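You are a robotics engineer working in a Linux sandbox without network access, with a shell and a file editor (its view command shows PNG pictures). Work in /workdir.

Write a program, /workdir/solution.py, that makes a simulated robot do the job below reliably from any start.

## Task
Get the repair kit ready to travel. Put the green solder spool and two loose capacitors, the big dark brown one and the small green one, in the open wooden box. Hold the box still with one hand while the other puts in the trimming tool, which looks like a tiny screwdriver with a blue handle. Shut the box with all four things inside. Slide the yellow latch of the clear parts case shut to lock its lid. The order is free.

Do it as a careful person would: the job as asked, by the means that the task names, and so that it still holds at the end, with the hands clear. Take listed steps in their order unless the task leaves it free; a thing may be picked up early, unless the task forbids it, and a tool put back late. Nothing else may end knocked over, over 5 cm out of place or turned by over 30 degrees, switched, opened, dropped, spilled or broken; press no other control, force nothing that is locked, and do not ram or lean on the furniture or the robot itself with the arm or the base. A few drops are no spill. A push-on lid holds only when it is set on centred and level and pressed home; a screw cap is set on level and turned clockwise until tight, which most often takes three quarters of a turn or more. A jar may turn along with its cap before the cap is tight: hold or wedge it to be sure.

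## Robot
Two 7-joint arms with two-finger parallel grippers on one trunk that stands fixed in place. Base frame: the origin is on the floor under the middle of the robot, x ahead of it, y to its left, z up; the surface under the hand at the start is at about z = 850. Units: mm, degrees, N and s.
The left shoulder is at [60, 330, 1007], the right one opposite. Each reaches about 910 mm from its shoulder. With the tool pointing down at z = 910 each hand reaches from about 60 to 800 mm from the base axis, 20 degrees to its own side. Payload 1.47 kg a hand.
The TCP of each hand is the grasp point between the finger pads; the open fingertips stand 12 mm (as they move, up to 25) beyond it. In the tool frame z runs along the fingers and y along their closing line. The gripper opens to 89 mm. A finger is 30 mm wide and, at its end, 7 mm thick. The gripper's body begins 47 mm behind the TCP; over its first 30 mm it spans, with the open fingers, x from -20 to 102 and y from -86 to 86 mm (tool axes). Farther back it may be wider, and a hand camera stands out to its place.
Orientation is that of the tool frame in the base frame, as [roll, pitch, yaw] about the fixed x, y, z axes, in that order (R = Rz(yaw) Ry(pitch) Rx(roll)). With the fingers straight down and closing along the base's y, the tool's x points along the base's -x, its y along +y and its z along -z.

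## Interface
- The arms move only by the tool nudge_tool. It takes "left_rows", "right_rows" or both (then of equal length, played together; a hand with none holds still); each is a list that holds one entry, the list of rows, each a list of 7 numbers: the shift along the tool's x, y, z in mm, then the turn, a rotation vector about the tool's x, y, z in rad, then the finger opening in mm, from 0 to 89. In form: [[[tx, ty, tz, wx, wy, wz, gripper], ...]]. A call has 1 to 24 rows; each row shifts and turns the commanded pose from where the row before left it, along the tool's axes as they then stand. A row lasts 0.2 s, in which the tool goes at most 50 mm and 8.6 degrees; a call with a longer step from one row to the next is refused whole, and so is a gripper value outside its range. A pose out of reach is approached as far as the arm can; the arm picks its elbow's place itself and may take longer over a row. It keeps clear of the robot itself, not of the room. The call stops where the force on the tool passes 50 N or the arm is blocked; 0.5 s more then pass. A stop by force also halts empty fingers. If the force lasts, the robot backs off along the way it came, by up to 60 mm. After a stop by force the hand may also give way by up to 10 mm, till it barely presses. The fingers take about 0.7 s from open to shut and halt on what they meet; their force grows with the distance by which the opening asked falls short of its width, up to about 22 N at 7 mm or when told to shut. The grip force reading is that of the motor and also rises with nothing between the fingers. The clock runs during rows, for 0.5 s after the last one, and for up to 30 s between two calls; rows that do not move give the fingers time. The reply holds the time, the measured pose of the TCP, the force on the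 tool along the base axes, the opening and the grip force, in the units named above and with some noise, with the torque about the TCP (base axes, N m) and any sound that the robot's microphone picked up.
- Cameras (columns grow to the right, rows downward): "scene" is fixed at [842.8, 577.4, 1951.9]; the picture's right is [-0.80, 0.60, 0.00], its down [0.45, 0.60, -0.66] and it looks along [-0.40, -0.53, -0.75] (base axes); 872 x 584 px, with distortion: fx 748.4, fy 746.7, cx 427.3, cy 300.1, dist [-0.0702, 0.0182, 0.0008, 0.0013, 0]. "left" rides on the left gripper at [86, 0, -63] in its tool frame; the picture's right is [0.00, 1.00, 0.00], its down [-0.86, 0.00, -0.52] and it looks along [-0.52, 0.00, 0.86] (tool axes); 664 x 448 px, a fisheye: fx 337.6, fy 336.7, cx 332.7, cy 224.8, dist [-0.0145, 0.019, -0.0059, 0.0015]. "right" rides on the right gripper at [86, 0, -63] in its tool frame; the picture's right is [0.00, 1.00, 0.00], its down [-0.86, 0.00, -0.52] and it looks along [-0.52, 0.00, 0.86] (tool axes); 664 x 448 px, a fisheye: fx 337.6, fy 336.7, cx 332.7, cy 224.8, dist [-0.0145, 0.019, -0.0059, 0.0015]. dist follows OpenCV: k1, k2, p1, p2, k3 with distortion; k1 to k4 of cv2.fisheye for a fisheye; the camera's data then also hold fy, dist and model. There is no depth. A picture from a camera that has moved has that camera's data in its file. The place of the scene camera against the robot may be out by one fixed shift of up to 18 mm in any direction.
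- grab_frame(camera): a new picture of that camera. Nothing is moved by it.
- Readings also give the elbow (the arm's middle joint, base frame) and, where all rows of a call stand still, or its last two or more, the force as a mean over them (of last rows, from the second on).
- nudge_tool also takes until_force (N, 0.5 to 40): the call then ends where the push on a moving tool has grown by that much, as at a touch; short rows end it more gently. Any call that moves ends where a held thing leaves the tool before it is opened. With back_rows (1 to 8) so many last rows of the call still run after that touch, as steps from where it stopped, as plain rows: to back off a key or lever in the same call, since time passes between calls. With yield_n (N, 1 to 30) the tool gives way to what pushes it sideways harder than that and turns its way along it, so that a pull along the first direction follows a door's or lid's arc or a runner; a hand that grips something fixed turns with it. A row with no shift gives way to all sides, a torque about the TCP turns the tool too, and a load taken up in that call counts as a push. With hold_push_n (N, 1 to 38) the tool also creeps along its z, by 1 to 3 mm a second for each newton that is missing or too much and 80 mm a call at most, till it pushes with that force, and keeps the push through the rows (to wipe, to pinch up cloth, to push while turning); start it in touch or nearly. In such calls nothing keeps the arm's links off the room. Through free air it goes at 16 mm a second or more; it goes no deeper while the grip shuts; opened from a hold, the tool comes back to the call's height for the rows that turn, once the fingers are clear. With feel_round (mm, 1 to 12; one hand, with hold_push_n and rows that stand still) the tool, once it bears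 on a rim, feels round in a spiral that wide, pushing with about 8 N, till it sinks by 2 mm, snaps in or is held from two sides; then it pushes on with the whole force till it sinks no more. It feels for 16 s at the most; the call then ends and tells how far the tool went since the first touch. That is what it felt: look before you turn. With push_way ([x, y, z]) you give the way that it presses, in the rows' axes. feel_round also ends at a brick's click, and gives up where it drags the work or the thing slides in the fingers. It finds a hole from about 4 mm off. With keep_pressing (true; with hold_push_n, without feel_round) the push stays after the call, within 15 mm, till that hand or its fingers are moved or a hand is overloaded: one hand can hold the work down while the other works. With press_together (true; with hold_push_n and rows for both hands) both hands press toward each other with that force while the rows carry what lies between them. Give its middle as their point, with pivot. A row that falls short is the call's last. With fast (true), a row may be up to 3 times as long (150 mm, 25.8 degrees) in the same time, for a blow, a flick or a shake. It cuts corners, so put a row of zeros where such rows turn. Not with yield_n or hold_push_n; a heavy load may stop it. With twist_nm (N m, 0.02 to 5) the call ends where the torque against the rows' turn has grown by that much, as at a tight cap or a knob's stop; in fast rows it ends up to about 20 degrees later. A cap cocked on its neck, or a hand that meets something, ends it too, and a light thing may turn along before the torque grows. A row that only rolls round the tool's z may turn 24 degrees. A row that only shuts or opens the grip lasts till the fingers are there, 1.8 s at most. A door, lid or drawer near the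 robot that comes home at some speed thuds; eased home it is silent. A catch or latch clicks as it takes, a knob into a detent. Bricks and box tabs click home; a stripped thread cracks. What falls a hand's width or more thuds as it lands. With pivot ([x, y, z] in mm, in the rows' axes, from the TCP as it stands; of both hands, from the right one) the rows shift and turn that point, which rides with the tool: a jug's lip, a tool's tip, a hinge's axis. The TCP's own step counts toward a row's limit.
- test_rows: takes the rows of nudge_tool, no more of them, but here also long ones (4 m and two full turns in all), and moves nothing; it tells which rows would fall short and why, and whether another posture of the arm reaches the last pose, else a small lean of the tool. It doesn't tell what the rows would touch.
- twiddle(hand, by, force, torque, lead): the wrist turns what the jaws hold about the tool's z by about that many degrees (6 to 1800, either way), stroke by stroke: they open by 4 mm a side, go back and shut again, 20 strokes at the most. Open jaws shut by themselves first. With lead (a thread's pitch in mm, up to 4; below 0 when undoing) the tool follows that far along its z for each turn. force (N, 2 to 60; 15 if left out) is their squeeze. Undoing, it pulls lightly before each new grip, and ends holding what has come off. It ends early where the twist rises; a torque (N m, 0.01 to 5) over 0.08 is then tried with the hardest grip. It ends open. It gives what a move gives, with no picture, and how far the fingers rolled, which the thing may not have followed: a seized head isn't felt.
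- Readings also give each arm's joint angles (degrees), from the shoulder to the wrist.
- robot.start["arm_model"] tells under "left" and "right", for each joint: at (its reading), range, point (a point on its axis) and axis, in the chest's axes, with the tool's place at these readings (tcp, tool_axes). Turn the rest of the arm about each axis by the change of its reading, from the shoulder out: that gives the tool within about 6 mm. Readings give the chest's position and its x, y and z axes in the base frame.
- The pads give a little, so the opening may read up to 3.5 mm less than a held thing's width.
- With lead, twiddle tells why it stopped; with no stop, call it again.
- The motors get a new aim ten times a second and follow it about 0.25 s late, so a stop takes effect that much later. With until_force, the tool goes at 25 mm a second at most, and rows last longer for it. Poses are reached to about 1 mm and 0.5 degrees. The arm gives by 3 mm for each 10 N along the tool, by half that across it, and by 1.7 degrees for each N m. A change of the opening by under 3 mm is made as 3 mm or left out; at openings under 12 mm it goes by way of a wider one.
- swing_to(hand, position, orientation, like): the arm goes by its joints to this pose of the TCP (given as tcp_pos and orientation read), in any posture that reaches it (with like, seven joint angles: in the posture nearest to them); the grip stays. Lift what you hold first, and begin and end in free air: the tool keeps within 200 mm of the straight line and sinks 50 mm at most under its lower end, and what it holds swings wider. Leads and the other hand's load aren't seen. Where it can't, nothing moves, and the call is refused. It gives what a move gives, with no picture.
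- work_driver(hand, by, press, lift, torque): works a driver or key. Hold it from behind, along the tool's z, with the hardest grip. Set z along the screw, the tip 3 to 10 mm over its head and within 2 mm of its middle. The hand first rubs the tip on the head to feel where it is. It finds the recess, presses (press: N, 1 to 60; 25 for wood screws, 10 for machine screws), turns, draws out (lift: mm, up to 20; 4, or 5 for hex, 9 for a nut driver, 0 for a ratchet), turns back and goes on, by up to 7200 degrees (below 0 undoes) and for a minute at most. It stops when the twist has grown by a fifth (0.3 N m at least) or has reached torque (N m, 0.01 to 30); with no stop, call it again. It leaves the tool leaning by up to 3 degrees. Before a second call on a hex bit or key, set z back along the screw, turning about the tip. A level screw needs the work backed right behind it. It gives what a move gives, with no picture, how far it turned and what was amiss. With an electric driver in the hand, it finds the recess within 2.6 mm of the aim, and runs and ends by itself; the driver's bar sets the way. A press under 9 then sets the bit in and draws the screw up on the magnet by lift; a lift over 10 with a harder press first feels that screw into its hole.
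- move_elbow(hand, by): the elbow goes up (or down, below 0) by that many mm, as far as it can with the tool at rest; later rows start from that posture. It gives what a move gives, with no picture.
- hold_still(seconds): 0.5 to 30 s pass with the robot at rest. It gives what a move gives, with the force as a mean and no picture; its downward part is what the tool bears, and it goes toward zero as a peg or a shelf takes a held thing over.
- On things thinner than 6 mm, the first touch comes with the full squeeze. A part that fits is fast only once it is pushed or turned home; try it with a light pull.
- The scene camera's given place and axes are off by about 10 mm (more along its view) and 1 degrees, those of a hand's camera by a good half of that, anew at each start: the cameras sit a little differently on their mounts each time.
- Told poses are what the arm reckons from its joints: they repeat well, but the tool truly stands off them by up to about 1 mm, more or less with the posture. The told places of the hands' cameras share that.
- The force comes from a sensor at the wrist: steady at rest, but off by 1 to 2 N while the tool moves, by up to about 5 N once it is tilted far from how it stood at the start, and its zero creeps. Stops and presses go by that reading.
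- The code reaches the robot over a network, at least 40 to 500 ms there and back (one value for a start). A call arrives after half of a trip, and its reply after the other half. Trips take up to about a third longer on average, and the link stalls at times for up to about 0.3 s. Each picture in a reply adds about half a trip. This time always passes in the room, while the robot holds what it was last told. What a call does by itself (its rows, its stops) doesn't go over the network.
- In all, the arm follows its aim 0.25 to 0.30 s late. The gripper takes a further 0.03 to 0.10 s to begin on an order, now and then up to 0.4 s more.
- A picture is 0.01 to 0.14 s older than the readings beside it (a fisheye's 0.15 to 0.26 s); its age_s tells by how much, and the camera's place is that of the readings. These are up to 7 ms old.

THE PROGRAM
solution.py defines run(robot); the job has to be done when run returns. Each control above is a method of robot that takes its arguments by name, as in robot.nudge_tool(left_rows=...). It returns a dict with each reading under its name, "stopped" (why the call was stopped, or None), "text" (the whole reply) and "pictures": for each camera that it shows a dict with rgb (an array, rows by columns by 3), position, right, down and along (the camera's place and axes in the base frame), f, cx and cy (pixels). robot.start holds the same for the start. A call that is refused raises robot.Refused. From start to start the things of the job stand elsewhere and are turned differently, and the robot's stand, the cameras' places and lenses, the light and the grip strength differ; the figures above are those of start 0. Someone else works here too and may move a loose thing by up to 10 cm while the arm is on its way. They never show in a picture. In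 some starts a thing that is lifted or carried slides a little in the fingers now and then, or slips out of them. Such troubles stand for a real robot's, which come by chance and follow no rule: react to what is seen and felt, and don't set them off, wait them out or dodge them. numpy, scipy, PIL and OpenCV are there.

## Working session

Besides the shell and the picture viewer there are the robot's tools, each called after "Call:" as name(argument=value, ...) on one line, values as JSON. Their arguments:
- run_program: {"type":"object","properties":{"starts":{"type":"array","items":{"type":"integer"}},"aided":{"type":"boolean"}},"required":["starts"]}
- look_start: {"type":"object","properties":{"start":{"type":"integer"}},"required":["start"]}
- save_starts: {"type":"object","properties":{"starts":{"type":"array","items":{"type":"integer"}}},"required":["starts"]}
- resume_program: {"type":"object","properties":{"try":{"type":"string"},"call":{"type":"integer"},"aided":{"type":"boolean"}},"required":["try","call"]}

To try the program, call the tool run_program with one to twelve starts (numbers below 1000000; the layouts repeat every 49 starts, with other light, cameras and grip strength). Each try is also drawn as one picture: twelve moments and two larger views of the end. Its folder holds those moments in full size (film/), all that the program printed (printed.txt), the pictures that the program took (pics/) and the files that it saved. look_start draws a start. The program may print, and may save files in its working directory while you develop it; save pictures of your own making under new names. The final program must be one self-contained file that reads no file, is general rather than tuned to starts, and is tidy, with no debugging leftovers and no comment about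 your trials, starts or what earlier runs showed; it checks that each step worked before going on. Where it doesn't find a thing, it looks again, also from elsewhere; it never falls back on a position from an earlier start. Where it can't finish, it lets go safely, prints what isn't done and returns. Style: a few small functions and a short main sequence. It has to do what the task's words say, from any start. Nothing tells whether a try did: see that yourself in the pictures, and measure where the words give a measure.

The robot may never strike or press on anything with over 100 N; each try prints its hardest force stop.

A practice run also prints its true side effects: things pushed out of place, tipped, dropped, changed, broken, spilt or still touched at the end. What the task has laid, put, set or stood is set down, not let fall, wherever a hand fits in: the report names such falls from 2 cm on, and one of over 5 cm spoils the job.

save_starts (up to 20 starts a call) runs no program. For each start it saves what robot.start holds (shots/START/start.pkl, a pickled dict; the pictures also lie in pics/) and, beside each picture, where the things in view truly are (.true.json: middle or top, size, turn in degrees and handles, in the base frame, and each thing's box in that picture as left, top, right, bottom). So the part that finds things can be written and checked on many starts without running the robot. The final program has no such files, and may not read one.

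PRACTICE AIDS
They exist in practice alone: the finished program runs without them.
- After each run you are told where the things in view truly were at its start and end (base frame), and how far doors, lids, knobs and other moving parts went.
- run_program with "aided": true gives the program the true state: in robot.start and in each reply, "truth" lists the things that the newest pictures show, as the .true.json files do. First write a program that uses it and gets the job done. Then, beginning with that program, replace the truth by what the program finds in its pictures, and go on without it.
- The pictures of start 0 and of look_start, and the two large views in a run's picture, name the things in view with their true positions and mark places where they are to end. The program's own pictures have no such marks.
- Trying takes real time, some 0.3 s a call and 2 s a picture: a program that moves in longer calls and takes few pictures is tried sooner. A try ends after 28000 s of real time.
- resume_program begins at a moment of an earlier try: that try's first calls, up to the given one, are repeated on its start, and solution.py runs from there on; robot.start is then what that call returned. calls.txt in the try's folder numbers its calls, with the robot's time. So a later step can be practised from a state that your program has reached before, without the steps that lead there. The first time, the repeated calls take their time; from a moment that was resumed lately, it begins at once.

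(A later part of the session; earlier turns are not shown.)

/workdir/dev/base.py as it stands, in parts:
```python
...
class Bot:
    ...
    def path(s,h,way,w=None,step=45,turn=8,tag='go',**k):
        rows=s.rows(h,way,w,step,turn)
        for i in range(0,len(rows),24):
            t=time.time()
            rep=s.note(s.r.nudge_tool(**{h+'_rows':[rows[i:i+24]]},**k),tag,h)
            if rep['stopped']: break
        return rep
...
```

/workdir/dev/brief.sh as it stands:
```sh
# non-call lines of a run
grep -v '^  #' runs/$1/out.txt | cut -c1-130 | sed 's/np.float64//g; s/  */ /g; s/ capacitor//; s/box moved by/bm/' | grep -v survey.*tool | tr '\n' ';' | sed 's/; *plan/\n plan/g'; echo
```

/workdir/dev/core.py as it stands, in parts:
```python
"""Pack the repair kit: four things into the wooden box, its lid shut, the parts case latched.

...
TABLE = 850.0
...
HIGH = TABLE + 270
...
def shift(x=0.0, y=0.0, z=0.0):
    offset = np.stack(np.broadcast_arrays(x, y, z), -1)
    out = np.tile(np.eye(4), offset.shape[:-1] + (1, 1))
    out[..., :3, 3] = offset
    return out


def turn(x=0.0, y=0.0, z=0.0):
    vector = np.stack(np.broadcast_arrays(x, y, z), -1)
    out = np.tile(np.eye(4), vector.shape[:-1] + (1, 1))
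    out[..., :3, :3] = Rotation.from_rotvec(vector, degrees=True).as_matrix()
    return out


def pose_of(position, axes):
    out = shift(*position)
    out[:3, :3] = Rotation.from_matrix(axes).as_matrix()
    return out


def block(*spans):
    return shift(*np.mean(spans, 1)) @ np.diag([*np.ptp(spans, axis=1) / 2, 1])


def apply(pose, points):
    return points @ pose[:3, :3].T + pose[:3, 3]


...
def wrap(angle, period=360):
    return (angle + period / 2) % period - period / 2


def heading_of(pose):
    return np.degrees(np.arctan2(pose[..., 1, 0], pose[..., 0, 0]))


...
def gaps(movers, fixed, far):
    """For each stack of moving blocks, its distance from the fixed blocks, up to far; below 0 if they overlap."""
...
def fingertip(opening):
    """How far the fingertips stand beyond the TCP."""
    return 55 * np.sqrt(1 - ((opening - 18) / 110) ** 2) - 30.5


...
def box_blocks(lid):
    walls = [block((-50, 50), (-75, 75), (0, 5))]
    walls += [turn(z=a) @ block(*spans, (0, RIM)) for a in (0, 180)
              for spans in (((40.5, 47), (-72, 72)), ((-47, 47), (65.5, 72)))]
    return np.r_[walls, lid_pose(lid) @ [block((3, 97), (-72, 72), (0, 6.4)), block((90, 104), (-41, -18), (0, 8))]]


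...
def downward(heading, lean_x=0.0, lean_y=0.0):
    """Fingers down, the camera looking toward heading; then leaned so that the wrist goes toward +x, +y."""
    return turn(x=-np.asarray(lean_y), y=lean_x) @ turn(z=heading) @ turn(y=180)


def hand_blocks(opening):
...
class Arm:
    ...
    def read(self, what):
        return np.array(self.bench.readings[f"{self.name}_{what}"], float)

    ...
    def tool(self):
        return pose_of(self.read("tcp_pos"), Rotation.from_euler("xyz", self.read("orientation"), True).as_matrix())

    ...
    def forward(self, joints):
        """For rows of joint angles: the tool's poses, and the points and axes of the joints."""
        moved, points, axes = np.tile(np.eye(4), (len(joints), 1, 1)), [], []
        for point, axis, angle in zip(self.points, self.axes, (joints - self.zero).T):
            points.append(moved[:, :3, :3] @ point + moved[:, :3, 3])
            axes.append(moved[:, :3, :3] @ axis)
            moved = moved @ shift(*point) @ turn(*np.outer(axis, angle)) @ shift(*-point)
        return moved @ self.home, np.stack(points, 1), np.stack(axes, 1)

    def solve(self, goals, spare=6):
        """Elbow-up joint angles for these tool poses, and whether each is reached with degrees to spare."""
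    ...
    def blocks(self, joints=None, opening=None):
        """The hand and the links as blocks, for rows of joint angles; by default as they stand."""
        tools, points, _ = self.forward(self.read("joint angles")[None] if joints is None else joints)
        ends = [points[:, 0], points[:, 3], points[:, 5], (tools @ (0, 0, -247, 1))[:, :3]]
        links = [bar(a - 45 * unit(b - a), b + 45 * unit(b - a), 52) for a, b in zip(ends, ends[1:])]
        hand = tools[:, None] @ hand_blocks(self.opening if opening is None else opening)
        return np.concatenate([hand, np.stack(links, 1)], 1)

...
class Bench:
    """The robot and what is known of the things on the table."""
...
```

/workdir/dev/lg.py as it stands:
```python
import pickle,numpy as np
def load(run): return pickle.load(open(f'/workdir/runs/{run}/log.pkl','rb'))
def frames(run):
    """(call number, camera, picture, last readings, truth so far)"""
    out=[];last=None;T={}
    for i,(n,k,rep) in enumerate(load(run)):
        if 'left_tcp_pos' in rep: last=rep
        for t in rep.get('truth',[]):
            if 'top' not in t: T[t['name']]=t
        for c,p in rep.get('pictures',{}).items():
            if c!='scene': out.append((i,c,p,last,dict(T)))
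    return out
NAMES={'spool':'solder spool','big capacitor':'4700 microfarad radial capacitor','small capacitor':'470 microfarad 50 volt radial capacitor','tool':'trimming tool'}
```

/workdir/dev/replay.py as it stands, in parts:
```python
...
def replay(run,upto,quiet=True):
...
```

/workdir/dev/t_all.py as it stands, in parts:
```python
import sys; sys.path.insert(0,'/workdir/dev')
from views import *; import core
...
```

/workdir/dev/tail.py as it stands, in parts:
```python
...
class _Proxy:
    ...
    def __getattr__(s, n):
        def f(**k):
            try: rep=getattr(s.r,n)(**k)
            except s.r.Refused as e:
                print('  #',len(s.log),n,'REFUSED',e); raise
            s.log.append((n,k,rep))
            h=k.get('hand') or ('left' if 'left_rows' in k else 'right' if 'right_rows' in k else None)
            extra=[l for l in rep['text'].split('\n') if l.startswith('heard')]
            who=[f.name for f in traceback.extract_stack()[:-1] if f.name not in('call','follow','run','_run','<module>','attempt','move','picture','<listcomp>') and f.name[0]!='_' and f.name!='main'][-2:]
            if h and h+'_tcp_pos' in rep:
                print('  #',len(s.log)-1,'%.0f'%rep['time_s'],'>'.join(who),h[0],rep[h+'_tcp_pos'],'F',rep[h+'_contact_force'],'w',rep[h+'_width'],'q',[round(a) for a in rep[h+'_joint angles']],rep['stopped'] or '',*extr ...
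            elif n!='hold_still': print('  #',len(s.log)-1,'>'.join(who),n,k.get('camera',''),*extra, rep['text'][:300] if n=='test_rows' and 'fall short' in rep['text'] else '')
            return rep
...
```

```bash
cd /workdir/dev; cat > /tmp/t2.py <<'E'
import sys; sys.path.insert(0,'/workdir/dev')
from lg import *; import glob,os
seen=set()
for r in sorted(os.listdir('/workdir/runs')):
    if not os.path.exists(f'/workdir/runs/{r}/log.pkl') or int(r[:3])>11: continue
    try: L=load(r)
    except Exception as e: continue
    for n,k,rep in L:
        if n=='test_rows':
            t=rep['text'][:400]
            key=''.join(c for c in t if c.isalpha())[:80]
            if key not in seen: seen.add(key); print(r,list(rep.keys()),repr(t))
E
python3 /tmp/t2.py | head -20; for s in 12 13 15 16; do echo == $s; grep -n -B7 -A3 'did not get there' /workdir/runs/016_start$s/out.txt | cut -c1-170 | sed 's/\[//g; s/\]//g; s/, /,/g'; done
```

```text
== 12
118-  # 114 208 shut_lid>travel r 365.6,174.5,1073.1 F -0.4,0.5,0.0 w 28.6 q 52,16,2,82,12,75,-29 
119-  # 116 shut_lid>look grab_frame right 
120-  box moved by 1.2 0.5 -0.4 (np.float64(0.91),127)
121-  # 117 211 close_box>shut_lid r 361.6,182.0,1040.0 F -0.3,0.3,-0.5 w 28.6 q 53,17,3,86,12,70,-29 
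122-  # 118 213 shut_lid>touch r 358.0,190.2,1006.0 F -0.3,0.3,0.1 w 28.6 q 53,18,3,90,12,65,-29 
123-  # 119 219 close_box>shut_lid r 260.3,205.2,980.2 F -0.4,0.2,-0.8 w 40.5 q 71,9,5,109,-28,50,8 
124-  # 120 220 close_box>shut_lid r 251.4,206.1,970.5 F -0.3,0.1,-0.6 w 40.5 q 73,10,5,111,-35,50,14 
125:close_box: the right hand did not get there (None)
126-  # 121 221 free_hands r 251.4,206.1,970.4 F -0.2,0.0,-0.5 w 43.5 q 73,10,5,111,-35,50,14 
127-  # 122 224 park>travel r 251.1,206.0,1119.6 F -0.1,0.1,-0.4 w 43.5 q 73,6,8,92,-28,71,3  heard: thud
128-  # 123 228 travel>swing r 200.0,-599.7,1120.0 F -0.2,0.7,-0.2 w 43.5 q -59,-32,-2,121,-1,91,-61 
== 13
113-  # 110 227 close_box>shut_lid r 335.4,207.2,979.6 F 0.0,1.1,0.1 w 40.0 q 71,16,-2,100,-26,54,10 
114-  # 111 231 close_box>shut_lid r 313.0,215.0,938.0 F 0.4,1.5,0.2 w 43.3 q 76,20,-2,102,-37,53,22 
115-  # 112 236 close_box>shut_lid r 310.5,214.8,928.2 F 0.0,1.8,0.1 w 43.3 q 76,20,-2,103,-38,52,23 
116-  # 113 242 close_box>shut_lid r 306.8,214.8,921.5 F 0.4,1.3,0.4 w 43.3 q 76,20,-2,104,-38,51,24 
117-  # 114 248 close_box>shut_lid r 302.1,216.5,920.6 F 0.5,1.5,0.3 w 43.3 q 46,24,35,102,-53,60,32 
118-  # 115 250 close_box>shut_lid r 302.1,216.5,920.6 F 0.3,1.5,0.5 w 43.3 q 46,24,35,102,-53,60,32 
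119-  # 116 252 close_box>shut_lid r 302.1,216.5,920.6 F 0.3,1.4,0.3 w 43.3 q 46,24,35,102,-53,60,32 
120:close_box: the right hand did not get there (None)
121-  # 117 253 free_hands r 302.1,216.5,920.6 F 0.3,1.4,0.4 w 43.3 q 46,24,35,102,-53,60,32 
122-  # 118 256 park>travel r 301.7,216.2,1119.4 F 0.9,1.5,-0.1 w 43.3 q 47,18,38,80,-43,82,14 
123-  # 119 259 travel>swing r 199.7,-600.2,1120.2 F 0.0,0.1,0.0 w 43.3 q -60,-32,-2,121,-1,91,-61 
== 15
202-  # 203 377 shut_lid>touch r 428.6,157.4,1004.8 F 0.0,-0.6,0.0 w 27.9 q 40,28,15,75,1,77,6 
203-  # 204 383 close_box>shut_lid r 358.0,226.0,979.7 F 0.1,-0.1,0.0 w 40.0 q 66,43,8,54,-26,93,27 
204-  # 205 386 close_box>shut_lid r 340.6,241.9,937.9 F 0.0,-0.5,-0.3 w 43.2 q 72,51,6,48,-30,96,30 
205-  # 206 391 close_box>shut_lid r 339.6,243.8,928.0 F -0.3,0.1,0.1 w 43.2 q 72,52,6,49,-30,95,31 
206-  # 207 397 close_box>shut_lid r 336.2,246.2,921.6 F 0.3,-0.6,-0.3 w 43.2 q 72,52,6,49,-30,95,32 
207-  # 208 401 close_box>shut_lid r 331.1,252.1,919.7 F 0.1,-0.6,-0.1 w 43.2 q 73,54,5,46,-30,96,32 
208-  # 209 403 close_box>shut_lid r 318.3,263.2,948.6 F 0.3,-0.4,-0.1 w 43.2 q 77,64,1,24,-28,107,26 
209:close_box: the right hand did not get there (None)
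210-  # 210 404 free_hands r 317.1,262.7,950.6 F -0.2,-0.3,-0.5 w 43.2 q 77,64,1,23,-28,107,26 
211-  # 211 409 park>travel r 240.3,-296.8,1060.3 F 0.3,-0.6,-0.3 w 43.2 q 44,-54,-15,139,-14,104,17 
212-  # 212 412 park>travel r 199.0,-600.3,1120.1 F -0.1,-0.7,-0.1 w 43.2 q 34,-70,-40,116,-43,120,-7 
== 16
132-  # 133 308 close_box>shut_lid r 298.0,122.8,980.5 F -0.2,0.4,0.1 w 39.9 q 62,10,10,105,-25,72,18 
133-  # 134 312 close_box>shut_lid r 277.3,133.8,937.5 F -0.5,0.0,-0.1 w 43.2 q 66,15,12,106,-34,71,29 
134-  # 135 317 close_box>shut_lid r 275.5,134.8,928.1 F -0.4,0.5,0.1 w 43.2 q 66,15,12,107,-34,70,30 
135-  # 136 323 close_box>shut_lid r 271.8,136.6,922.4 F 0.0,0.0,0.0 w 43.2 q 67,16,12,107,-34,70,31 
136-  # 137 329 close_box>shut_lid r 268.0,137.9,921.4 F 0.0,-0.2,0.1 w 43.2 q 56,17,24,106,-37,72,34 
137-  # 138 332 close_box>shut_lid r 268.0,137.9,921.4 F 0.1,0.2,0.2 w 43.2 q 56,17,24,106,-37,72,34 
138-  # 139 334 close_box>shut_lid r 268.1,137.9,921.4 F 0.0,0.2,0.1 w 43.2 q 56,17,24,106,-37,72,34 
139:close_box: the right hand did not get there (None)
140-  # 140 335 free_hands r 268.0,137.9,921.4 F 0.0,-0.1,0.1 w 43.2 q 56,17,24,106,-37,72,34 
141-  # 141 338 park>travel r 267.7,138.2,1119.2 F 0.3,-0.2,-0.2 w 43.2 q 58,13,26,80,-34,98,19 
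142-  # 142 342 travel>swing r 199.4,-600.7,1120.1 F 0.0,0.6,-0.4 w 43.2 q -60,-32,-2,121,-1,91,-62 
  File "/tmp/t2.py", line 8, in <module>
    for n,k,rep in L:
        ^^^^^^^
ValueError: not enough values to unpack (expected 3, got 2)
```

```bash
cd /workdir/dev; cat > /tmp/t3.py <<'E'
import sys; sys.path.insert(0,'/workdir/dev')
import core, pickle, numpy as np, glob
np.set_printoptions(suppress=True,precision=0,linewidth=200)
from core import *
from lg import *
class R: pass
post=np.array([block((-70, 30), (-50, 50), (TABLE - 200, 2000))])
for run,cs in (('016_start12',(118,119,120)),('016_start13',(111,113,114,115)),('016_start16',(134,136,137,138)),('016_start15',(208,209))):
    L=load(run); r=R(); r.start=L[0][2]; b=Bench(r); l,a=b.arms
    for c in cs:
        b.readings=L[c][2]
        B=a.blocks()[0]; O=l.blocks()[0]
        _,pts,_=a.forward(a.read('joint angles')[None])
        print(run,c,'other',np.array([gaps(x[None,None],O,200)[0] for x in B[-4:]]),'post',np.array([gaps(x[None,None],post,200)[0] for x in B[-4:]]),'elbow',pts[0,3],'wrist',pts[0,5],(a.tool@(0,0,-247,1))[:3])
        if c==cs[-1]: print(L[c][2]['text'][:600].replace('\n',' / '))
    print(l.forward(l.read('joint angles')[None])[1][0,[3,5]])
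E
python3 /tmp/t3.py; cat > /tmp/t2.py <<'E'
import sys; sys.path.insert(0,'/workdir/dev')
from lg import *; import glob,os
seen=set()
for r in sorted(os.listdir('/workdir/runs')):
    if not os.path.exists(f'/workdir/runs/{r}/log.pkl') or int(r[:3])>11: continue
    try: L=load(r)
    except Exception as e: continue
    for e in L:
        rep=e[-1]
        if e[0]=='test_rows':
            t=rep['text'][:400]
            key=''.join(c for c in t if c.isalpha())[:80]
            if key not in seen: seen.add(key); print(r,list(rep.keys()),repr(t))
E
python3 /tmp/t2.py | head; grep -rh -i "short" /workdir/runs/00*/printed.txt /workdir/runs/01[01]*/printed.txt /workdir/runs/0*/out.txt 2>/dev/null | head -8 | cut -c1-400
```

```text
016_start12 118 other [200. 200. 200. 200.] post [200. 136. 133. 200.] elbow [ 142. -216. 1269.] wrist [ 336.   75. 1237.] [ 384.  134. 1245.]
016_start12 119 other [ 48. 200.  96.  47.] post [ 82. 110.  47.  87.] elbow [  87. -236. 1288.] wrist [ 167.   93. 1194.] [ 161.  168. 1204.]
016_start12 120 other [ 23. 200.  78.  25.] post [ 82. 108.  37.  74.] elbow [  85. -232. 1287.] wrist [ 150.   96. 1181.] [ 137.  172. 1187.]
time_s: 220.0 / left_tcp_pos: [200.0, 600.2, 1120.2] / left_orientation: [179.9, -0.1, -0.1] / left_contact_force: [0.2, 0.0, -0.4] / left_moment: [-0.01, 0.02, 0.0] / left_width: 19.0 / left_gripper_force: 0.0 / left_joint angles: [-59.5, -32.4, -2.1, 121.2, -1.0, 91.2, -61.4] / left_elbow: [1.1, 233.9, 1282.9] / right_tcp_pos: [251.4, 206.1, 970.5] / right_orientation: [153.0, -10.7, 86.8] / right_contact_force: [-0.3, 0.1, -0.6] / right_moment: [0.0, -0.06, 0.01] / right_width: 40.5 / right_gripper_force: 0.7 / right_joint angles: [73.1, 9.7, 5.4, 110.6, -34.7, 50.4, 14.4] / right_elbow: [85.2, -231.9, 1287.0] / right hand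 
[[   1.  234. 1283.]
 [ 163.  533. 1367.]]
016_start13 111 other [ 44. 200.  98.  49.] post [144.  59.  51. 115.] elbow [  97. -187. 1265.] wrist [ 191.  131. 1149.] [ 184.  207. 1148.]
016_start13 113 other [ 38. 200.  94.  43.] post [142.  55.  49. 113.] elbow [  97. -183. 1263.] wrist [ 186.  131. 1134.] [ 177.  206. 1132.]
016_start13 114 other [ 33. 200.  90.  35.] post [141. 128.  85. 124.] elbow [ 150. -194. 1256.] wrist [ 191.  135. 1139.] [ 172.  208. 1130.]
016_start13 115 other [ 33. 200.  90.  35.] post [141. 128.  85. 124.] elbow [ 150. -194. 1256.] wrist [ 191.  135. 1139.] [ 172.  208. 1130.]
time_s: 250.4 / left_tcp_pos: [200.2, 600.3, 1119.9] / left_orientation: [180.0, 0.0, -0.2] / left_contact_force: [0.4, -0.6, 0.0] / left_moment: [0.1, 0.06, 0.0] / left_width: 24.4 / left_gripper_force: 0.1 / left_joint angles: [-59.4, -32.4, -2.1, 121.3, -1.1, 91.1, -61.5] / left_elbow: [0.9, 234.1, 1282.0] / right_tcp_pos: [302.1, 216.5, 920.6] / right_orientation: [149.7, -10.2, 76.9] / right_contact_force: [0.3, 1.5, 0.5] / right_moment: [-0.19, 0.09, -0.14] / right_width: 43.3 / right_gripper_force: 0.1 / right_joint angles: [45.7, 24.5, 34.9, 102.3, -53.4, 59.9, 32.3] / right_elbow: [150.9, -194.0, 1256.2] / right joint
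[[   1.  234. 1283.]
 [ 164.  533. 1367.]]
016_start16 134 other [ 47. 200.  83.  41.] post [143.  83.  49.  83.] elbow [ 100. -212. 1277.] wrist [ 167.  115. 1170.] [ 168.  189. 1152.]
016_start16 136 other [ 40. 200.  77.  34.] post [143.  77.  47.  82.] elbow [ 102. -206. 1274.] wrist [ 164.  118. 1157.] [ 163.  192. 1137.]
016_start16 137 other [ 36. 200.  74.  29.] post [142.  91.  55.  83.] elbow [ 116. -208. 1272.] wrist [ 163.  120. 1156.] [ 159.  194. 1136.]
016_start16 138 other [ 36. 200.  74.  29.] post [142.  91.  55.  83.] elbow [ 116. -208. 1272.] wrist [ 163.  120. 1156.] [ 159.  194. 1136.]
time_s: 332.3 / left_tcp_pos: [200.4, 600.3, 1119.7] / left_orientation: [180.0, 0.0, 0.1] / left_contact_force: [-0.4, 0.0, -0.2] / left_moment: [0.01, -0.05, 0.01] / left_width: 88.8 / left_gripper_force: 0.0 / left_joint angles: [-59.3, -32.4, -2.2, 121.3, -1.2, 91.1, -61.1] / left_elbow: [1.0, 233.9, 1282.9] / right_tcp_pos: [268.0, 137.9, 921.4] / right_orientation: [150.3, -0.1, 62.7] / right_contact_force: [0.1, 0.2, 0.2] / right_moment: [-0.02, 0.02, -0.01] / right_width: 43.2 / right_gripper_force: 0.2 / right_joint angles: [56.4, 17.3, 24.0, 106.3, -37.3, 71.9, 33.7] / right_elbow: [116.0, -208.1, 1273.0] / right joi
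[[   1.  234. 1282.]
 [ 164.  533. 1366.]]
016_start15 208 other [ 71. 181.  64.  64.] post [200.  55.  55. 200.] elbow [ 135.  -73. 1136.] wrist [ 221.  267. 1153.] [ 241.  338. 1133.]
016_start15 209 other [ 71. 188.  47.  47.] post [200.  41.  41. 200.] elbow [ 125.  -52. 1088.] wrist [ 203.  279. 1179.] [ 229.  349. 1162.]
time_s: 402.7 / left_tcp_pos: [200.1, 599.9, 1120.3] / left_orientation: [-179.9, -0.1, 0.1] / left_contact_force: [0.0, -0.3, -0.2] / left_moment: [0.06, 0.01, 0.0] / left_width: 24.4 / left_gripper_force: 0.0 / left_joint angles: [-59.6, -32.6, -2.1, 121.3, -1.1, 91.0, -61.2] / left_elbow: [1.0, 233.0, 1282.0] / right_tcp_pos: [318.3, 263.2, 948.6] / right_orientation: [149.9, -0.2, 46.1] / right_contact_force: [0.3, -0.4, -0.1] / right_moment: [0.03, 0.02, 0.0] / right_width: 43.2 / right_gripper_force: 0.1 / right_joint angles: [76.6, 64.0, 1.2, 23.8, -27.9, 106.8, 26.5] / right_elbow: [125.1, -51.0, 1088.3] / right hand o
[[   1.  233. 1282.]
 [ 163.  532. 1367.]]
{'stopped': None, 'text': "left hand would fall short: row 1, 2, 3 (row 1: the arm would meet the robot's body; short by 0.0 mm and 59.0 degrees; no clear posture reaches the last pose from here)", 'left hand would fall short': "row 1, 2, 3 (row 1: the arm would meet the robot's body; short by 0.0 mm and 59.0 degrees; no clear posture reaches the last pose from here)", 'truth': [{'name': 'solder s
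```

View /workdir/runs/016_start12/film.png

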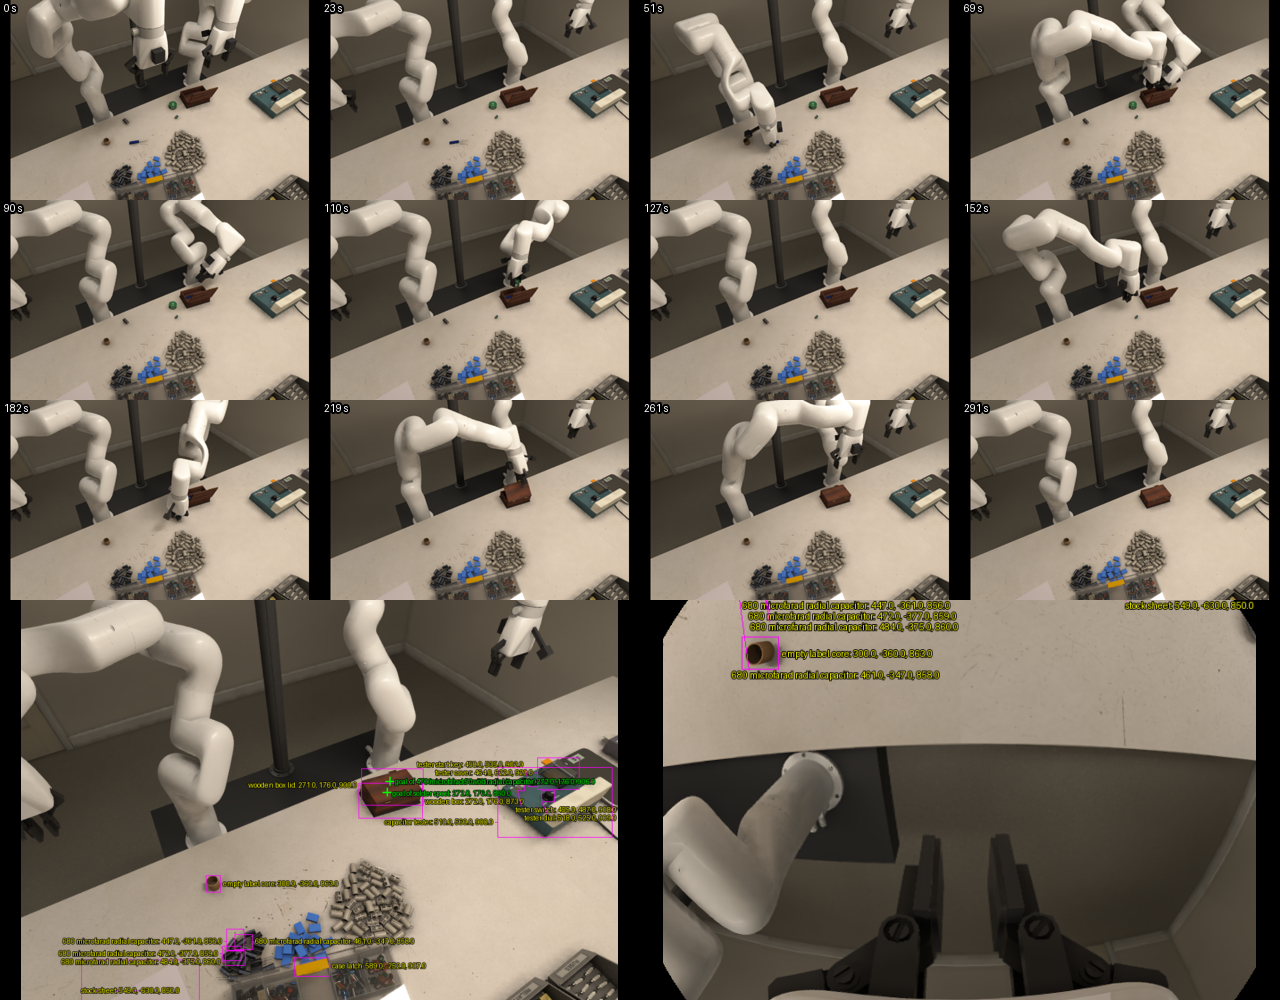

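```bash
cd /workdir/dev
sh brief.sh 016_start15; grep -n -B4 'did not go down' /workdir/runs/016_start15/out.txt | cut -c1-190 | sed 's/\[//g; s/\]//g; s/, /,/g'; cat views.py; grep -h 'off' /workdir/runs/01[2-6]*/out.txt | awk '{for(i=1;i<=NF;i++) if($i=="off" && $(i+1)>6) print}' | head
```

```text
80-  box moved by -0.1  0.  0.5 (np.float64(0.96),224)
81-  # 81 147 pack>put_in l 337.7,165.8,947.9 F -0.4,0.0,-0.4 w 17.6 q 4,-34,22,149,19,61,154 
82-  # 82 150 put_in>touch l 338.4,165.4,910.5 F -0.2,-0.2,-0.7 w 17.6 q 4,-30,24,153,20,53,153 stopped in row 9 (left hand): the force on the tool changed by as much as was 
83-  down big capacitor -16.5  31.   34.6 -176
84:pack: the big capacitor did not go down into the box
--
126-  box moved by -0.8 -0.8 0.1 (np.float64(0.94),245)
127-  # 129 240 pack>put_in l 336.5,158.6,948.2 F -0.4,-0.7,-0.5 w 17.6 q 12,-37,18,154,16,54,156 
128-  # 130 242 put_in>touch l 337.2,158.1,915.6 F -0.7,0.1,0.4 w 17.6 q 12,-34,20,158,18,47,155 stopped in row 9 (left hand): the force on the tool changed by as much as was
129-  down big capacitor -14.9  35.1  37.4 -179
130:pack: the big capacitor did not go down into the box
"""all views of runs, with calibrated cameras and truth (cached corrections)"""
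import sys,glob,re,os,pickle; sys.path.insert(0,'/workdir/dev')
from lg import *; from core import *; from replay import Fake,bgr
def views(run,only=None):
    log=load(run); b=Bench(Fake(log,0)); F=[f for f in frames(run) if f[0]>0]
    tags={int(m[1]):m[2] for m in re.finditer(r'  # (\d+) (\S+) grab_frame',open(f'/workdir/runs/{run}/out.txt').read())}
    cf=f'/workdir/runs/{run}/corr.pkl'
    if os.path.exists(cf): C=pickle.load(open(cf,'rb'))
    else:
        C={}
        for a in b.arms:
            S=[f for f in F if f[1]==a.name][:3]; b.readings=S[-1][3]
            C[a.name]=calibrate([View(f[2]) for f in S],a.tool,float(a.read('width')))
        pickle.dump(C,open(cf,'wb'))
    for i,c,p,last,T in F:
        if only and not only(i,tags.get(i,'')): continue
        b.readings=last; a=b.arms[c=='right']; a.correction=C[c]
        v=a.view(p,a.tool,float(a.read('width'))); v.T=T; v.i=i; v.tag=tags.get(i,''); v.run=run; v.arm=a; v.tool=a.tool
        v.now={t['name'] for t in log[i][2].get('truth',[])}
        yield v
def runs(*pats): return [d.split('/')[-1] for p in pats for d in sorted(glob.glob('/workdir/runs/'+p+'*')) if os.path.exists(d+'/log.pkl')]
def tpose(v,name):
    t=v.T[NAMES.get(name,name)]; return shift(*t['centre'][:2],TABLE)@turn(z=t.get('yaw',-14.5))@shift({'tool':-18,'big capacitor':-4,'small capacitor':-4}.get(name,0))grep: runs/016_start15/out.txt: No such file or directory
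```

```bash
cd /workdir; sh dev/brief.sh 016_start15; cat > /tmp/t4.py <<'E'
import sys; sys.path.insert(0,'/workdir/dev')
from replay import *; from core import *; import numpy as np
np.set_printoptions(suppress=True,precision=1,linewidth=200)
run='016_start15'; L=load(run)
for c in (82,130):
    b=replay(run,c); a=b.arms[0]; b.readings=L[c][2]
    T={}
    for n,k,rep in L[:c+1]:
        for t in rep.get('truth',[]):
            if 'top' not in t: T[t['name']]=t
    tb=T['wooden box']; B=shift(*tb['centre'][:2],TABLE)@turn(z=tb['yaw'])
    print('box err',(np.linalg.inv(B)@b.box)[:2,3],wrap(heading_of(b.box)-tb['yaw']))
    for k,n in NAMES.items():
        print(k,apply(np.linalg.inv(B),np.array(T[n]['centre'])),T[n].get('yaw',0)-tb['yaw'],b.packed[k][:3,3] if k in b.packed else '')
    loc=np.linalg.inv(B)@a.tool; print('tool',loc[:3].round(2))
    H=loc@hand_blocks(a.read('width')); 
    for i,h in enumerate(H): print(i,np.array([gaps(h[None,None],x[None],30)[0] for x in box_blocks(105)]))
E
python3 /tmp/t4.py
```

```text
 survey 210 ((0.92), 496) {'spo': (355.0, 48.0, 50), 'big': (280.0, -42.0, 55), 'sma': (417.0, -260.0, 57), 'too': (425
 plan tool right True [ 0. -0. -57.] [11. 36. 10.] [[-0.0, 0.6, -0.8], [43.8, -46.1, 58.2]]; seen tool [ 425.1 -345.8] -59 off 1.3 0 doubt 0.043 (np.float32(-0.32), 4); bm [-0.7 -2.7] -0.2 ((0.93), 227); bm [1.3 2.6] 0.3 ((0.95), 234); down tool [10.7 35.1 9.3] -83
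 plan spool left True [ 10. -0. -56.] [-12. -22. 10.] None; seen spool [357.8 47.6] 140 off 2.7 0 doubt 0.031 ; bm [-0.8 -1.4] -0.3 ((0.93), 210); down spool [-12. -21.7 13.4] -178
 plan big left True [ 0. 0. -57.] [-16. 31. 12.] None; seen big [279.1 -43.8] 55 off 2.1 0 doubt 0.04 ; bm [-0.1 0. ] 0.5 ((0.96), 224); down big [-16.5 31. 34.6] -176;pack: the big did not go down into the box; survey 210 ((0.92), 532) {'big': (281.0, -42.0, 55), 'sma': (417.0, -260.0, 57), 'box': (348.0, 195.0, 136), 'lat': (6
 plan big left True [ 10. -0. -56.] [-15. 35. 10.] None; seen big [279.4 -43.5] 55 off 2.4 0 doubt 0.047 ; bm [-0.8 -0.8] 0.1 ((0.94), 245); down big [-14.9 35.1 37.4] -179;pack: the big did not go down into the box; survey 210 ((0.92), 536) {'big': (281.0, -42.0, 55), 'sma': (417.0, -260.0, 57), 'box': (348.0, 194.0, 136), 'lat': (6
 plan big left True [ 0. -0. -57.] [-16. 30. 11.] None; seen big [280.6 -42.9] 55 off 0.9 0 doubt 0.038 ; bm [ 0. -1.3] 0.0 ((0.96), 234); down big [-15.5 30.3 10.9] 180
 plan small right True [ 0. -0. -57.] [20. 38. 23.] None; seen small [ 415.5 -260.5] -125 off 1.2 -2 doubt 0.033 ; bm [-0.6 1.2] 0.3 ((0.93), 183); down small [20.5 37.5 18.2] 179; bm [0.7 0.3] -0.6 ((0.92), 142);close_box: the right hand did not get there (None); survey 210 ((0.93), 311) {'box': (348.0, 195.0, -44), 'lat': (626.0, -199.0, -14)} []; lid gap 2.0; latch [15.5 0.8] slid 12.5;The repair kit is ready to travel.;cpu 52 calls 256;
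box err [ 1.4 -1. ] 0.015321557039754907
spool [-11.7 -22.4  21. ] -43.0 [-12.  -21.7  10. ]
big capacitor [-20.   29.3  45. ] -175.0 
small capacitor [-364.9  282.9    6. ] -262.0 
tool [13.8 18.9 14. ] -83.0 [10.7 35.1 10. ]
tool [[  1.    0.1  -0.1 -12.9]
 [  0.1  -1.    0.1  28.7]
 [ -0.1  -0.1  -1.   60.5]]
0 [28.9 30.  30.  10.6 30.  19.8 30. ]
1 [30.  30.  18.3  8.8 30.  17.9 30. ]
2 [30.  30.  30.  19.  30.  27.4 30. ]
3 [30.  30.  12.7 16.3 30.  24.5 30. ]
4 [30.  30.  30.  30.  30.  29.7 30. ]
5 [30.  30.  29.  30.  30.  27.1 30. ]
6 [30. 30. 30. 30. 30. 30. 30.]
7 [30. 30. 30. 30. 30. 30. 30.]
8 [30.  30.  30.  30.  30.  25.6 30. ]
9 [30.  30.  30.  30.  30.  23.4 28.4]
10 [30.  30.  30.  30.  30.   9.5 23.3]
11 [30. 30. 30. 30. 30. 30. 30.]
12 [30. 30. 30. 30. 30. 30. 30.]
13 [30. 30. 30. 30. 30. 30. 30.]
box err [-0.1 -0.3] 0.5742733117366186
spool [-11.7 -22.4  21. ] -43.0 [-12.  -21.7  10. ]
big capacitor [-22.   34.3  46. ] -178.0 
small capacitor [-364.9  282.9    6. ] -262.0 
tool [13.8 18.9 14. ] -83.0 [10.7 35.1 10. ]
tool [[  1.    0.   -0.2 -17.1]
 [  0.   -1.   -0.   34.7]
 [ -0.2   0.   -1.   65.6]]
0 [30.  30.  30.   4.  30.  12.9 30. ]
1 [30.  30.  14.5  3.2 30.  12.2 30. ]
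2 [30.  30.  30.  13.1 30.  21.9 30. ]
3 [30.  30.   7.9 12.  30.  20.8 30. ]
4 [30.  30.  30.  30.  30.  28.2 30. ]
5 [30.  30.  30.  30.  30.  26.8 30. ]
6 [30. 30. 30. 30. 30. 30. 30.]
7 [30. 30. 30. 30. 30. 30. 30.]
8 [30. 30. 30. 30. 30. 29. 30.]
9 [30. 30. 30. 30. 30. 30. 30.]
10 [30.  30.  30.  30.  30.  16.3 30. ]
11 [30. 30. 30. 30. 30. 30. 30.]
12 [30. 30. 30. 30. 30. 30. 30.]
13 [30. 30. 30. 30. 30. 30. 30.]
```

```bash
cd /workdir; cat > /tmp/t5.py <<'E'
import sys; sys.path.insert(0,'/workdir/dev')
from lg import *; import os,numpy as np
for r in sorted(os.listdir('/workdir/runs')):
    if int(r[:3])<12 or int(r[:3]) in(14,15): continue
    L=load(r); T={}; out=[]
    for i,(n,k,rep) in enumerate(L):
        for t in rep.get('truth',[]):
            if 'top' in t or 'centre' not in t: continue
            nm=t['name']; c=np.array(t['centre'])
            if nm in T and T[nm] is None: continue
            if nm in NAMES.values() or nm in('wooden box','case latch','empty label core'):
                if nm in T and np.linalg.norm(c-T[nm])>20:
                    if abs(c[2]-T[nm][2])<2: out.append((i,round(rep.get('time_s',0)),nm[:14],(c-T[nm]).round().tolist()))
                    else: T[nm]=None; continue
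                T[nm]=c
    print(r,out)
E
python3 /tmp/t5.py
```

```text
012_start0 []
012_start2 []
012_start3 []
012_start4 []
013_start2 []
013_start5 []
013_start6 []
013_start7 []
013_start8 []
013_start9 []
016_start10 []
016_start12 []
016_start13 []
016_start14 []
016_start15 []
016_start16 []
016_start17 []
016_start18 []
```

```bash
cd /workdir; cat > /tmp/t6.py <<'E'
import sys; sys.path.insert(0,'/workdir/dev')
import core, pickle, numpy as np, glob
np.set_printoptions(suppress=True,precision=0,linewidth=200)
from core import *
from lg import *
class R: pass
r=R(); r.start=load('016_start12')[0][2]; b=Bench(r)
for a in b.arms:
  for x,y,h in ((200,600,180),(120,750,180),(100,800,180),(100,830,180),(150,800,180),(100,800,-90),(100,800,200),(0,800,200)):
    g=shift(x,a.side*y,HIGH)@downward(a.side*h); j,ok=a.solve(g[None]); print(a.name,x,y,h,j,ok,a.forward(j)[1][0,3])
E
python3 /tmp/t6.py; ls runs/016_start14/film
```

```text
left 200 600 180 [[-63. -32.   0. 121.   0.  91. -63.]] [ True] [   8.  230. 1283.]
left 120 750 180 [[-82. -10.   0. 102.   0.  87. -82.]] [ True] [  60.  333. 1305.]
left 100 800 180 [[-85.  -0.   0.  92.   0.  88. -85.]] [ True] [  64.  381. 1300.]
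left 100 830 180 [[-85.   6.   0.  85.   0.  89. -85.]] [ True] [  67.  412. 1293.]
left 150 800 180 [[-79.   1.   0.  91.   0.  88. -79.]] [ True] [  71.  387. 1299.]
left 100 800 -90 [[-85.  -0.   0.  92.   0.  88.   5.]] [ True] [  64.  381. 1300.]
left 100 800 200 [[-85.  -0.   0.  92.   0.  88. -65.]] [ True] [  64.  381. 1300.]
left 0 800 200 [[-97.   0.   0.  92.   0.  88. -77.]] [ True] [  53.  383. 1300.]
right 200 600 180 [[-63. -32.   0. 121.   0.  91. -63.]] [ True] [   8. -230. 1282.]
right 120 750 180 [[-82. -10.   0. 102.   0.  87. -82.]] [ True] [  60. -333. 1305.]
right 100 800 180 [[-85.  -0.   0.  92.   0.  88. -85.]] [ True] [  64. -381. 1300.]
right 100 830 180 [[-85.   6.   0.  85.   0.  89. -85.]] [ True] [  66. -412. 1293.]
right 150 800 180 [[-79.   1.   0.  91.   0.  88. -79.]] [ True] [  71. -387. 1299.]
right 100 800 -90 [[-85.  -0.   0.  92.   0.  88.   5.]] [ True] [  64. -381. 1300.]
right 100 800 200 [[-85.  -0.   0.  92.   0.  88. -65.]] [ True] [  64. -381. 1300.]
right 0 800 200 [[-97.   0.   0.  92.   0.  88. -77.]] [ True] [  53. -383. 1300.]
00_0s.png
01_7s.png
02_13s.png
03_13s.png
04_18s.png
05_24s.png
06_29s.png
07_35s.png
08_41s.png
09_41s.png
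10_46s.png
11_51s.png
```

View /workdir/start0/pics/000_scene.png

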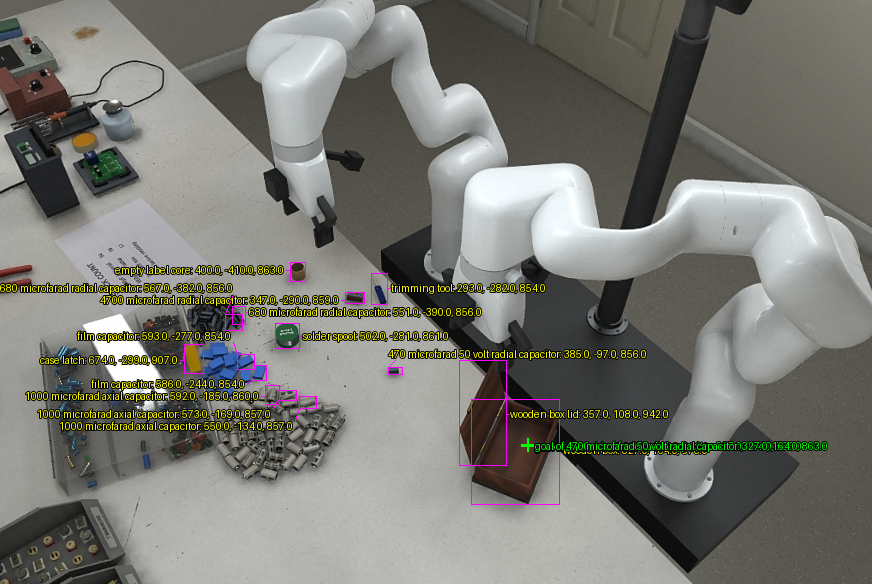

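```bash
cd /workdir; for s in 10 17 18; do echo == $s; grep -A12 'shut_lid>look' runs/016_start$s/out.txt | cut -c1-150 | sed 's/\[//g; s/\]//g; s/, /,/g; s/close_box>shut_lid//' | head -11; done; cat > /tmp/t7.py <<'E'
import sys; sys.path.insert(0,'/workdir/dev')
from lg import *; from core import *; import os,re,numpy as np
from scipy.spatial.transform import Rotation as Ro
np.set_printoptions(suppress=True,precision=1,linewidth=200)
for r in ['016_start%d'%s for s in (10,13,15,16,17,18)]:
    L=load(r); txt=open(f'/workdir/runs/{r}/out.txt').read()
    cs=[(int(m[1]),m[2]) for m in re.finditer(r'  # (\d+) \d+ close_box>shut_lid (\w)',txt)]
    T={}
    for n,k,rep in L[:cs[0][0]]:
        for t in rep.get('truth',[]):
            if 'top' not in t: T[t['name']]=t
    tb=T['wooden box']; B=shift(*tb['centre'][:2],TABLE)@turn(z=tb['yaw'])
    print(r)
    for c,h in cs[2:6]:
        rep=L[c][2]; h={'l':'left','r':'right'}[h]
        P=np.linalg.inv(B)@pose_of(rep[h+'_tcp_pos'],Ro.from_euler('xyz',rep[h+'_orientation'],True).as_matrix())
        w=rep[h+'_width']; sgn=np.sign(P[0,1]); tip=P@(0,sgn*w/2,fingertip(w),1)
        lid=[t for t in rep.get('truth',[]) if 'lid' in t['name']]
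        print('  ',c,'front tip',tip[:3],'axis',P[:3,2].round(2),w,'thud' in rep['text'])
E
python3 /tmp/t7.py
```

```text
== 10
  # 134 shut_lid>look grab_frame left 
  box moved by -0.1  0.  0.1 (np.float64(0.92),142)
  # 135 262  l 322.6,139.5,1039.8 F 0.2,0.5,0.0 w 28.1 q 42,-33,0,136,-8,75,-19 
  # 136 264 shut_lid>touch l 328.0,141.1,1005.0 F 0.3,0.7,0.5 w 28.1 q 41,-32,-1,141,-9,68,-19 
  # 137 270  l 414.8,186.3,979.4 F 0.7,0.4,0.3 w 40.3 q 38,-4,-24,118,14,83,-52 
  # 138 273  l 435.1,197.7,936.9 F 0.4,0.7,0.4 w 43.2 q 34,8,-27,113,20,86,-62 
  # 139 278  l 437.2,199.0,927.3 F 0.6,0.8,0.4 w 43.2 q 34,9,-27,114,21,85,-63 
  # 140 284  l 440.9,200.0,921.7 F 0.2,0.8,0.5 w 43.2 q 34,10,-27,113,21,84,-63  heard: thud
  # 141 289  l 448.0,205.0,918.8 F 0.0,0.7,0.2 w 43.2 q 33,12,-27,112,22,84,-64 
  # 142 290  l 474.8,218.9,970.3 F 0.3,0.5,0.2 w 43.2 q 30,14,-27,101,21,94,-64 
  # 143 291  l 473.6,219.4,974.2 F 0.2,0.6,0.5 w 43.2 q 30,13,-27,101,20,94,-63 
== 17
  # 126 shut_lid>look grab_frame left 
  box moved by -0.9  3.  0.1 (np.float64(0.91),141)
  # 127 287  l 401.0,463.9,1040.6 F -0.1,-0.1,0.3 w 28.0 q -25,-16,1,121,5,82,-55 
  # 128 289 shut_lid>touch l 398.4,460.2,1005.6 F -0.1,0.0,0.4 w 28.0 q -25,-17,1,127,5,77,-55 
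  # 129 295  l 351.1,373.7,980.8 F -0.4,-0.4,0.3 w 40.0 q -20,-50,22,157,-2,58,-32 
  # 130 298  l 339.7,353.4,937.8 F -0.4,-0.6,0.1 w 43.2 q -17,-55,32,166,-2,51,-22 
  # 131 304  l 338.5,351.6,928.7 F -0.3,-0.5,-0.1 w 43.2 q -16,-54,33,168,-2,50,-21 
  # 132 310  l 336.3,348.5,922.3 F -0.1,-0.3,0.2 w 43.2 q -16,-54,34,168,-1,49,-20  heard: thud
  # 133 315  l 332.2,340.7,920.2 F 0.0,-0.4,0.2 w 43.2 q -14,-55,35,169,-1,50,-18 
  # 134 316  l 317.4,315.1,971.2 F 0.1,0.0,0.0 w 43.2 q -11,-61,34,162,1,64,-19 
  # 135 318 lid_gap>travel l 317.7,314.5,1117.7 F -0.2,-0.4,-0.2 w 43.2 q -15,-58,25,138,-5,82,-27 
== 18
  # 132 shut_lid>look grab_frame left 
  box moved by  1.3 -1.5 -0.2 (np.float64(0.88),155)
  # 133 234  l 306.9,171.5,1040.0 F 0.1,-0.3,0.3 w 28.3 q 31,-44,0,143,3,73,-111 
  # 134 236 shut_lid>touch l 309.5,167.3,1005.3 F 0.1,-0.3,0.2 w 28.3 q 31,-43,0,148,3,67,-111 
  # 135 241  l 371.8,90.9,979.9 F 0.1,-0.4,0.0 w 40.3 q 32,3,8,109,-4,90,-100 
  # 136 244  l 386.4,72.9,937.2 F 0.4,-0.7,-0.1 w 43.7 q 34,16,8,101,-6,93,-97 
  # 137 250  l 387.7,71.1,927.5 F 0.4,-0.5,-0.1 w 43.7 q 34,17,8,102,-6,92,-97 
  # 138 255  l 390.5,68.0,921.1 F 0.0,-0.4,0.0 w 43.7 q 34,18,9,101,-6,91,-97 
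  # 139 260  l 395.3,62.2,919.0 F 0.3,-0.4,0.2 w 43.7 q 34,20,9,99,-7,91,-96 
  # 140 261  l 414.4,38.8,970.2 F 0.2,-0.4,0.0 w 43.7 q 34,24,9,85,-7,102,-96 
  # 141 262  l 415.4,37.8,973.9 F -0.1,-0.6,0.2 w 43.7 q 35,24,9,83,-7,103,-96 
016_start10
   138 front tip [ 44.2 -30.5  56.1] axis [-0.5  0.  -0.9] 43.2 False
   139 front tip [ 46.7 -30.3  46.5] axis [-0.5  0.  -0.9] 43.2 False
   140 front tip [ 50.4 -31.2  40.9] axis [-0.5  0.  -0.9] 43.2 True
   141 front tip [ 59.  -30.1  38. ] axis [-0.5  0.  -0.9] 43.2 False
016_start13
   111 front tip [ 45.9 -35.9  57.7] axis [-0.5 -0.2 -0.8] 43.3 False
   112 front tip [ 48.2 -34.9  47.9] axis [-0.5 -0.2 -0.8] 43.3 False
   113 front tip [ 51.7 -33.7  41.2] axis [-0.5 -0.2 -0.8] 43.3 False
   114 front tip [ 56.7 -33.8  40.3] axis [-0.5 -0.2 -0.8] 43.3 False
016_start15
   205 front tip [ 45.7 -28.   57.1] axis [-0.5 -0.  -0.9] 43.2 False
   206 front tip [ 47.7 -28.6  47.2] axis [-0.5 -0.  -0.9] 43.2 False
   207 front tip [ 51.9 -28.   40.8] axis [-0.5 -0.  -0.9] 43.2 False
   208 front tip [ 59.6 -28.7  38.9] axis [-0.5 -0.  -0.9] 43.2 False
016_start16
   134 front tip [ 45.7 -29.7  56.8] axis [-0.5  0.  -0.9] 43.2 False
   135 front tip [ 47.7 -29.8  47.4] axis [-0.5  0.  -0.9] 43.2 False
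   136 front tip [ 51.8 -29.7  41.7] axis [-0.5  0.  -0.9] 43.2 False
   137 front tip [ 55.8 -29.2  40.7] axis [-0.5  0.  -0.9] 43.2 False
016_start17
   130 front tip [ 45.3 -26.1  57.1] axis [-0.5  0.  -0.9] 43.2 False
   131 front tip [ 47.4 -26.3  48. ] axis [-0.5  0.  -0.9] 43.2 False
   132 front tip [ 51.2 -26.7  41.6] axis [-0.5  0.  -0.9] 43.2 True
   133 front tip [ 60.  -26.5  39.5] axis [-0.5  0.  -0.9] 43.2 False
016_start18
   136 front tip [ 45.3 -31.4  56.4] axis [-0.5  0.  -0.9] 43.7 False
   137 front tip [ 47.5 -31.6  46.7] axis [-0.5  0.  -0.9] 43.7 False
   138 front tip [ 51.7 -31.5  40.3] axis [-0.5  0.  -0.9] 43.7 False
   139 front tip [ 59.2 -31.6  38.2] axis [-0.5  0.  -0.9] 43.7 False
```

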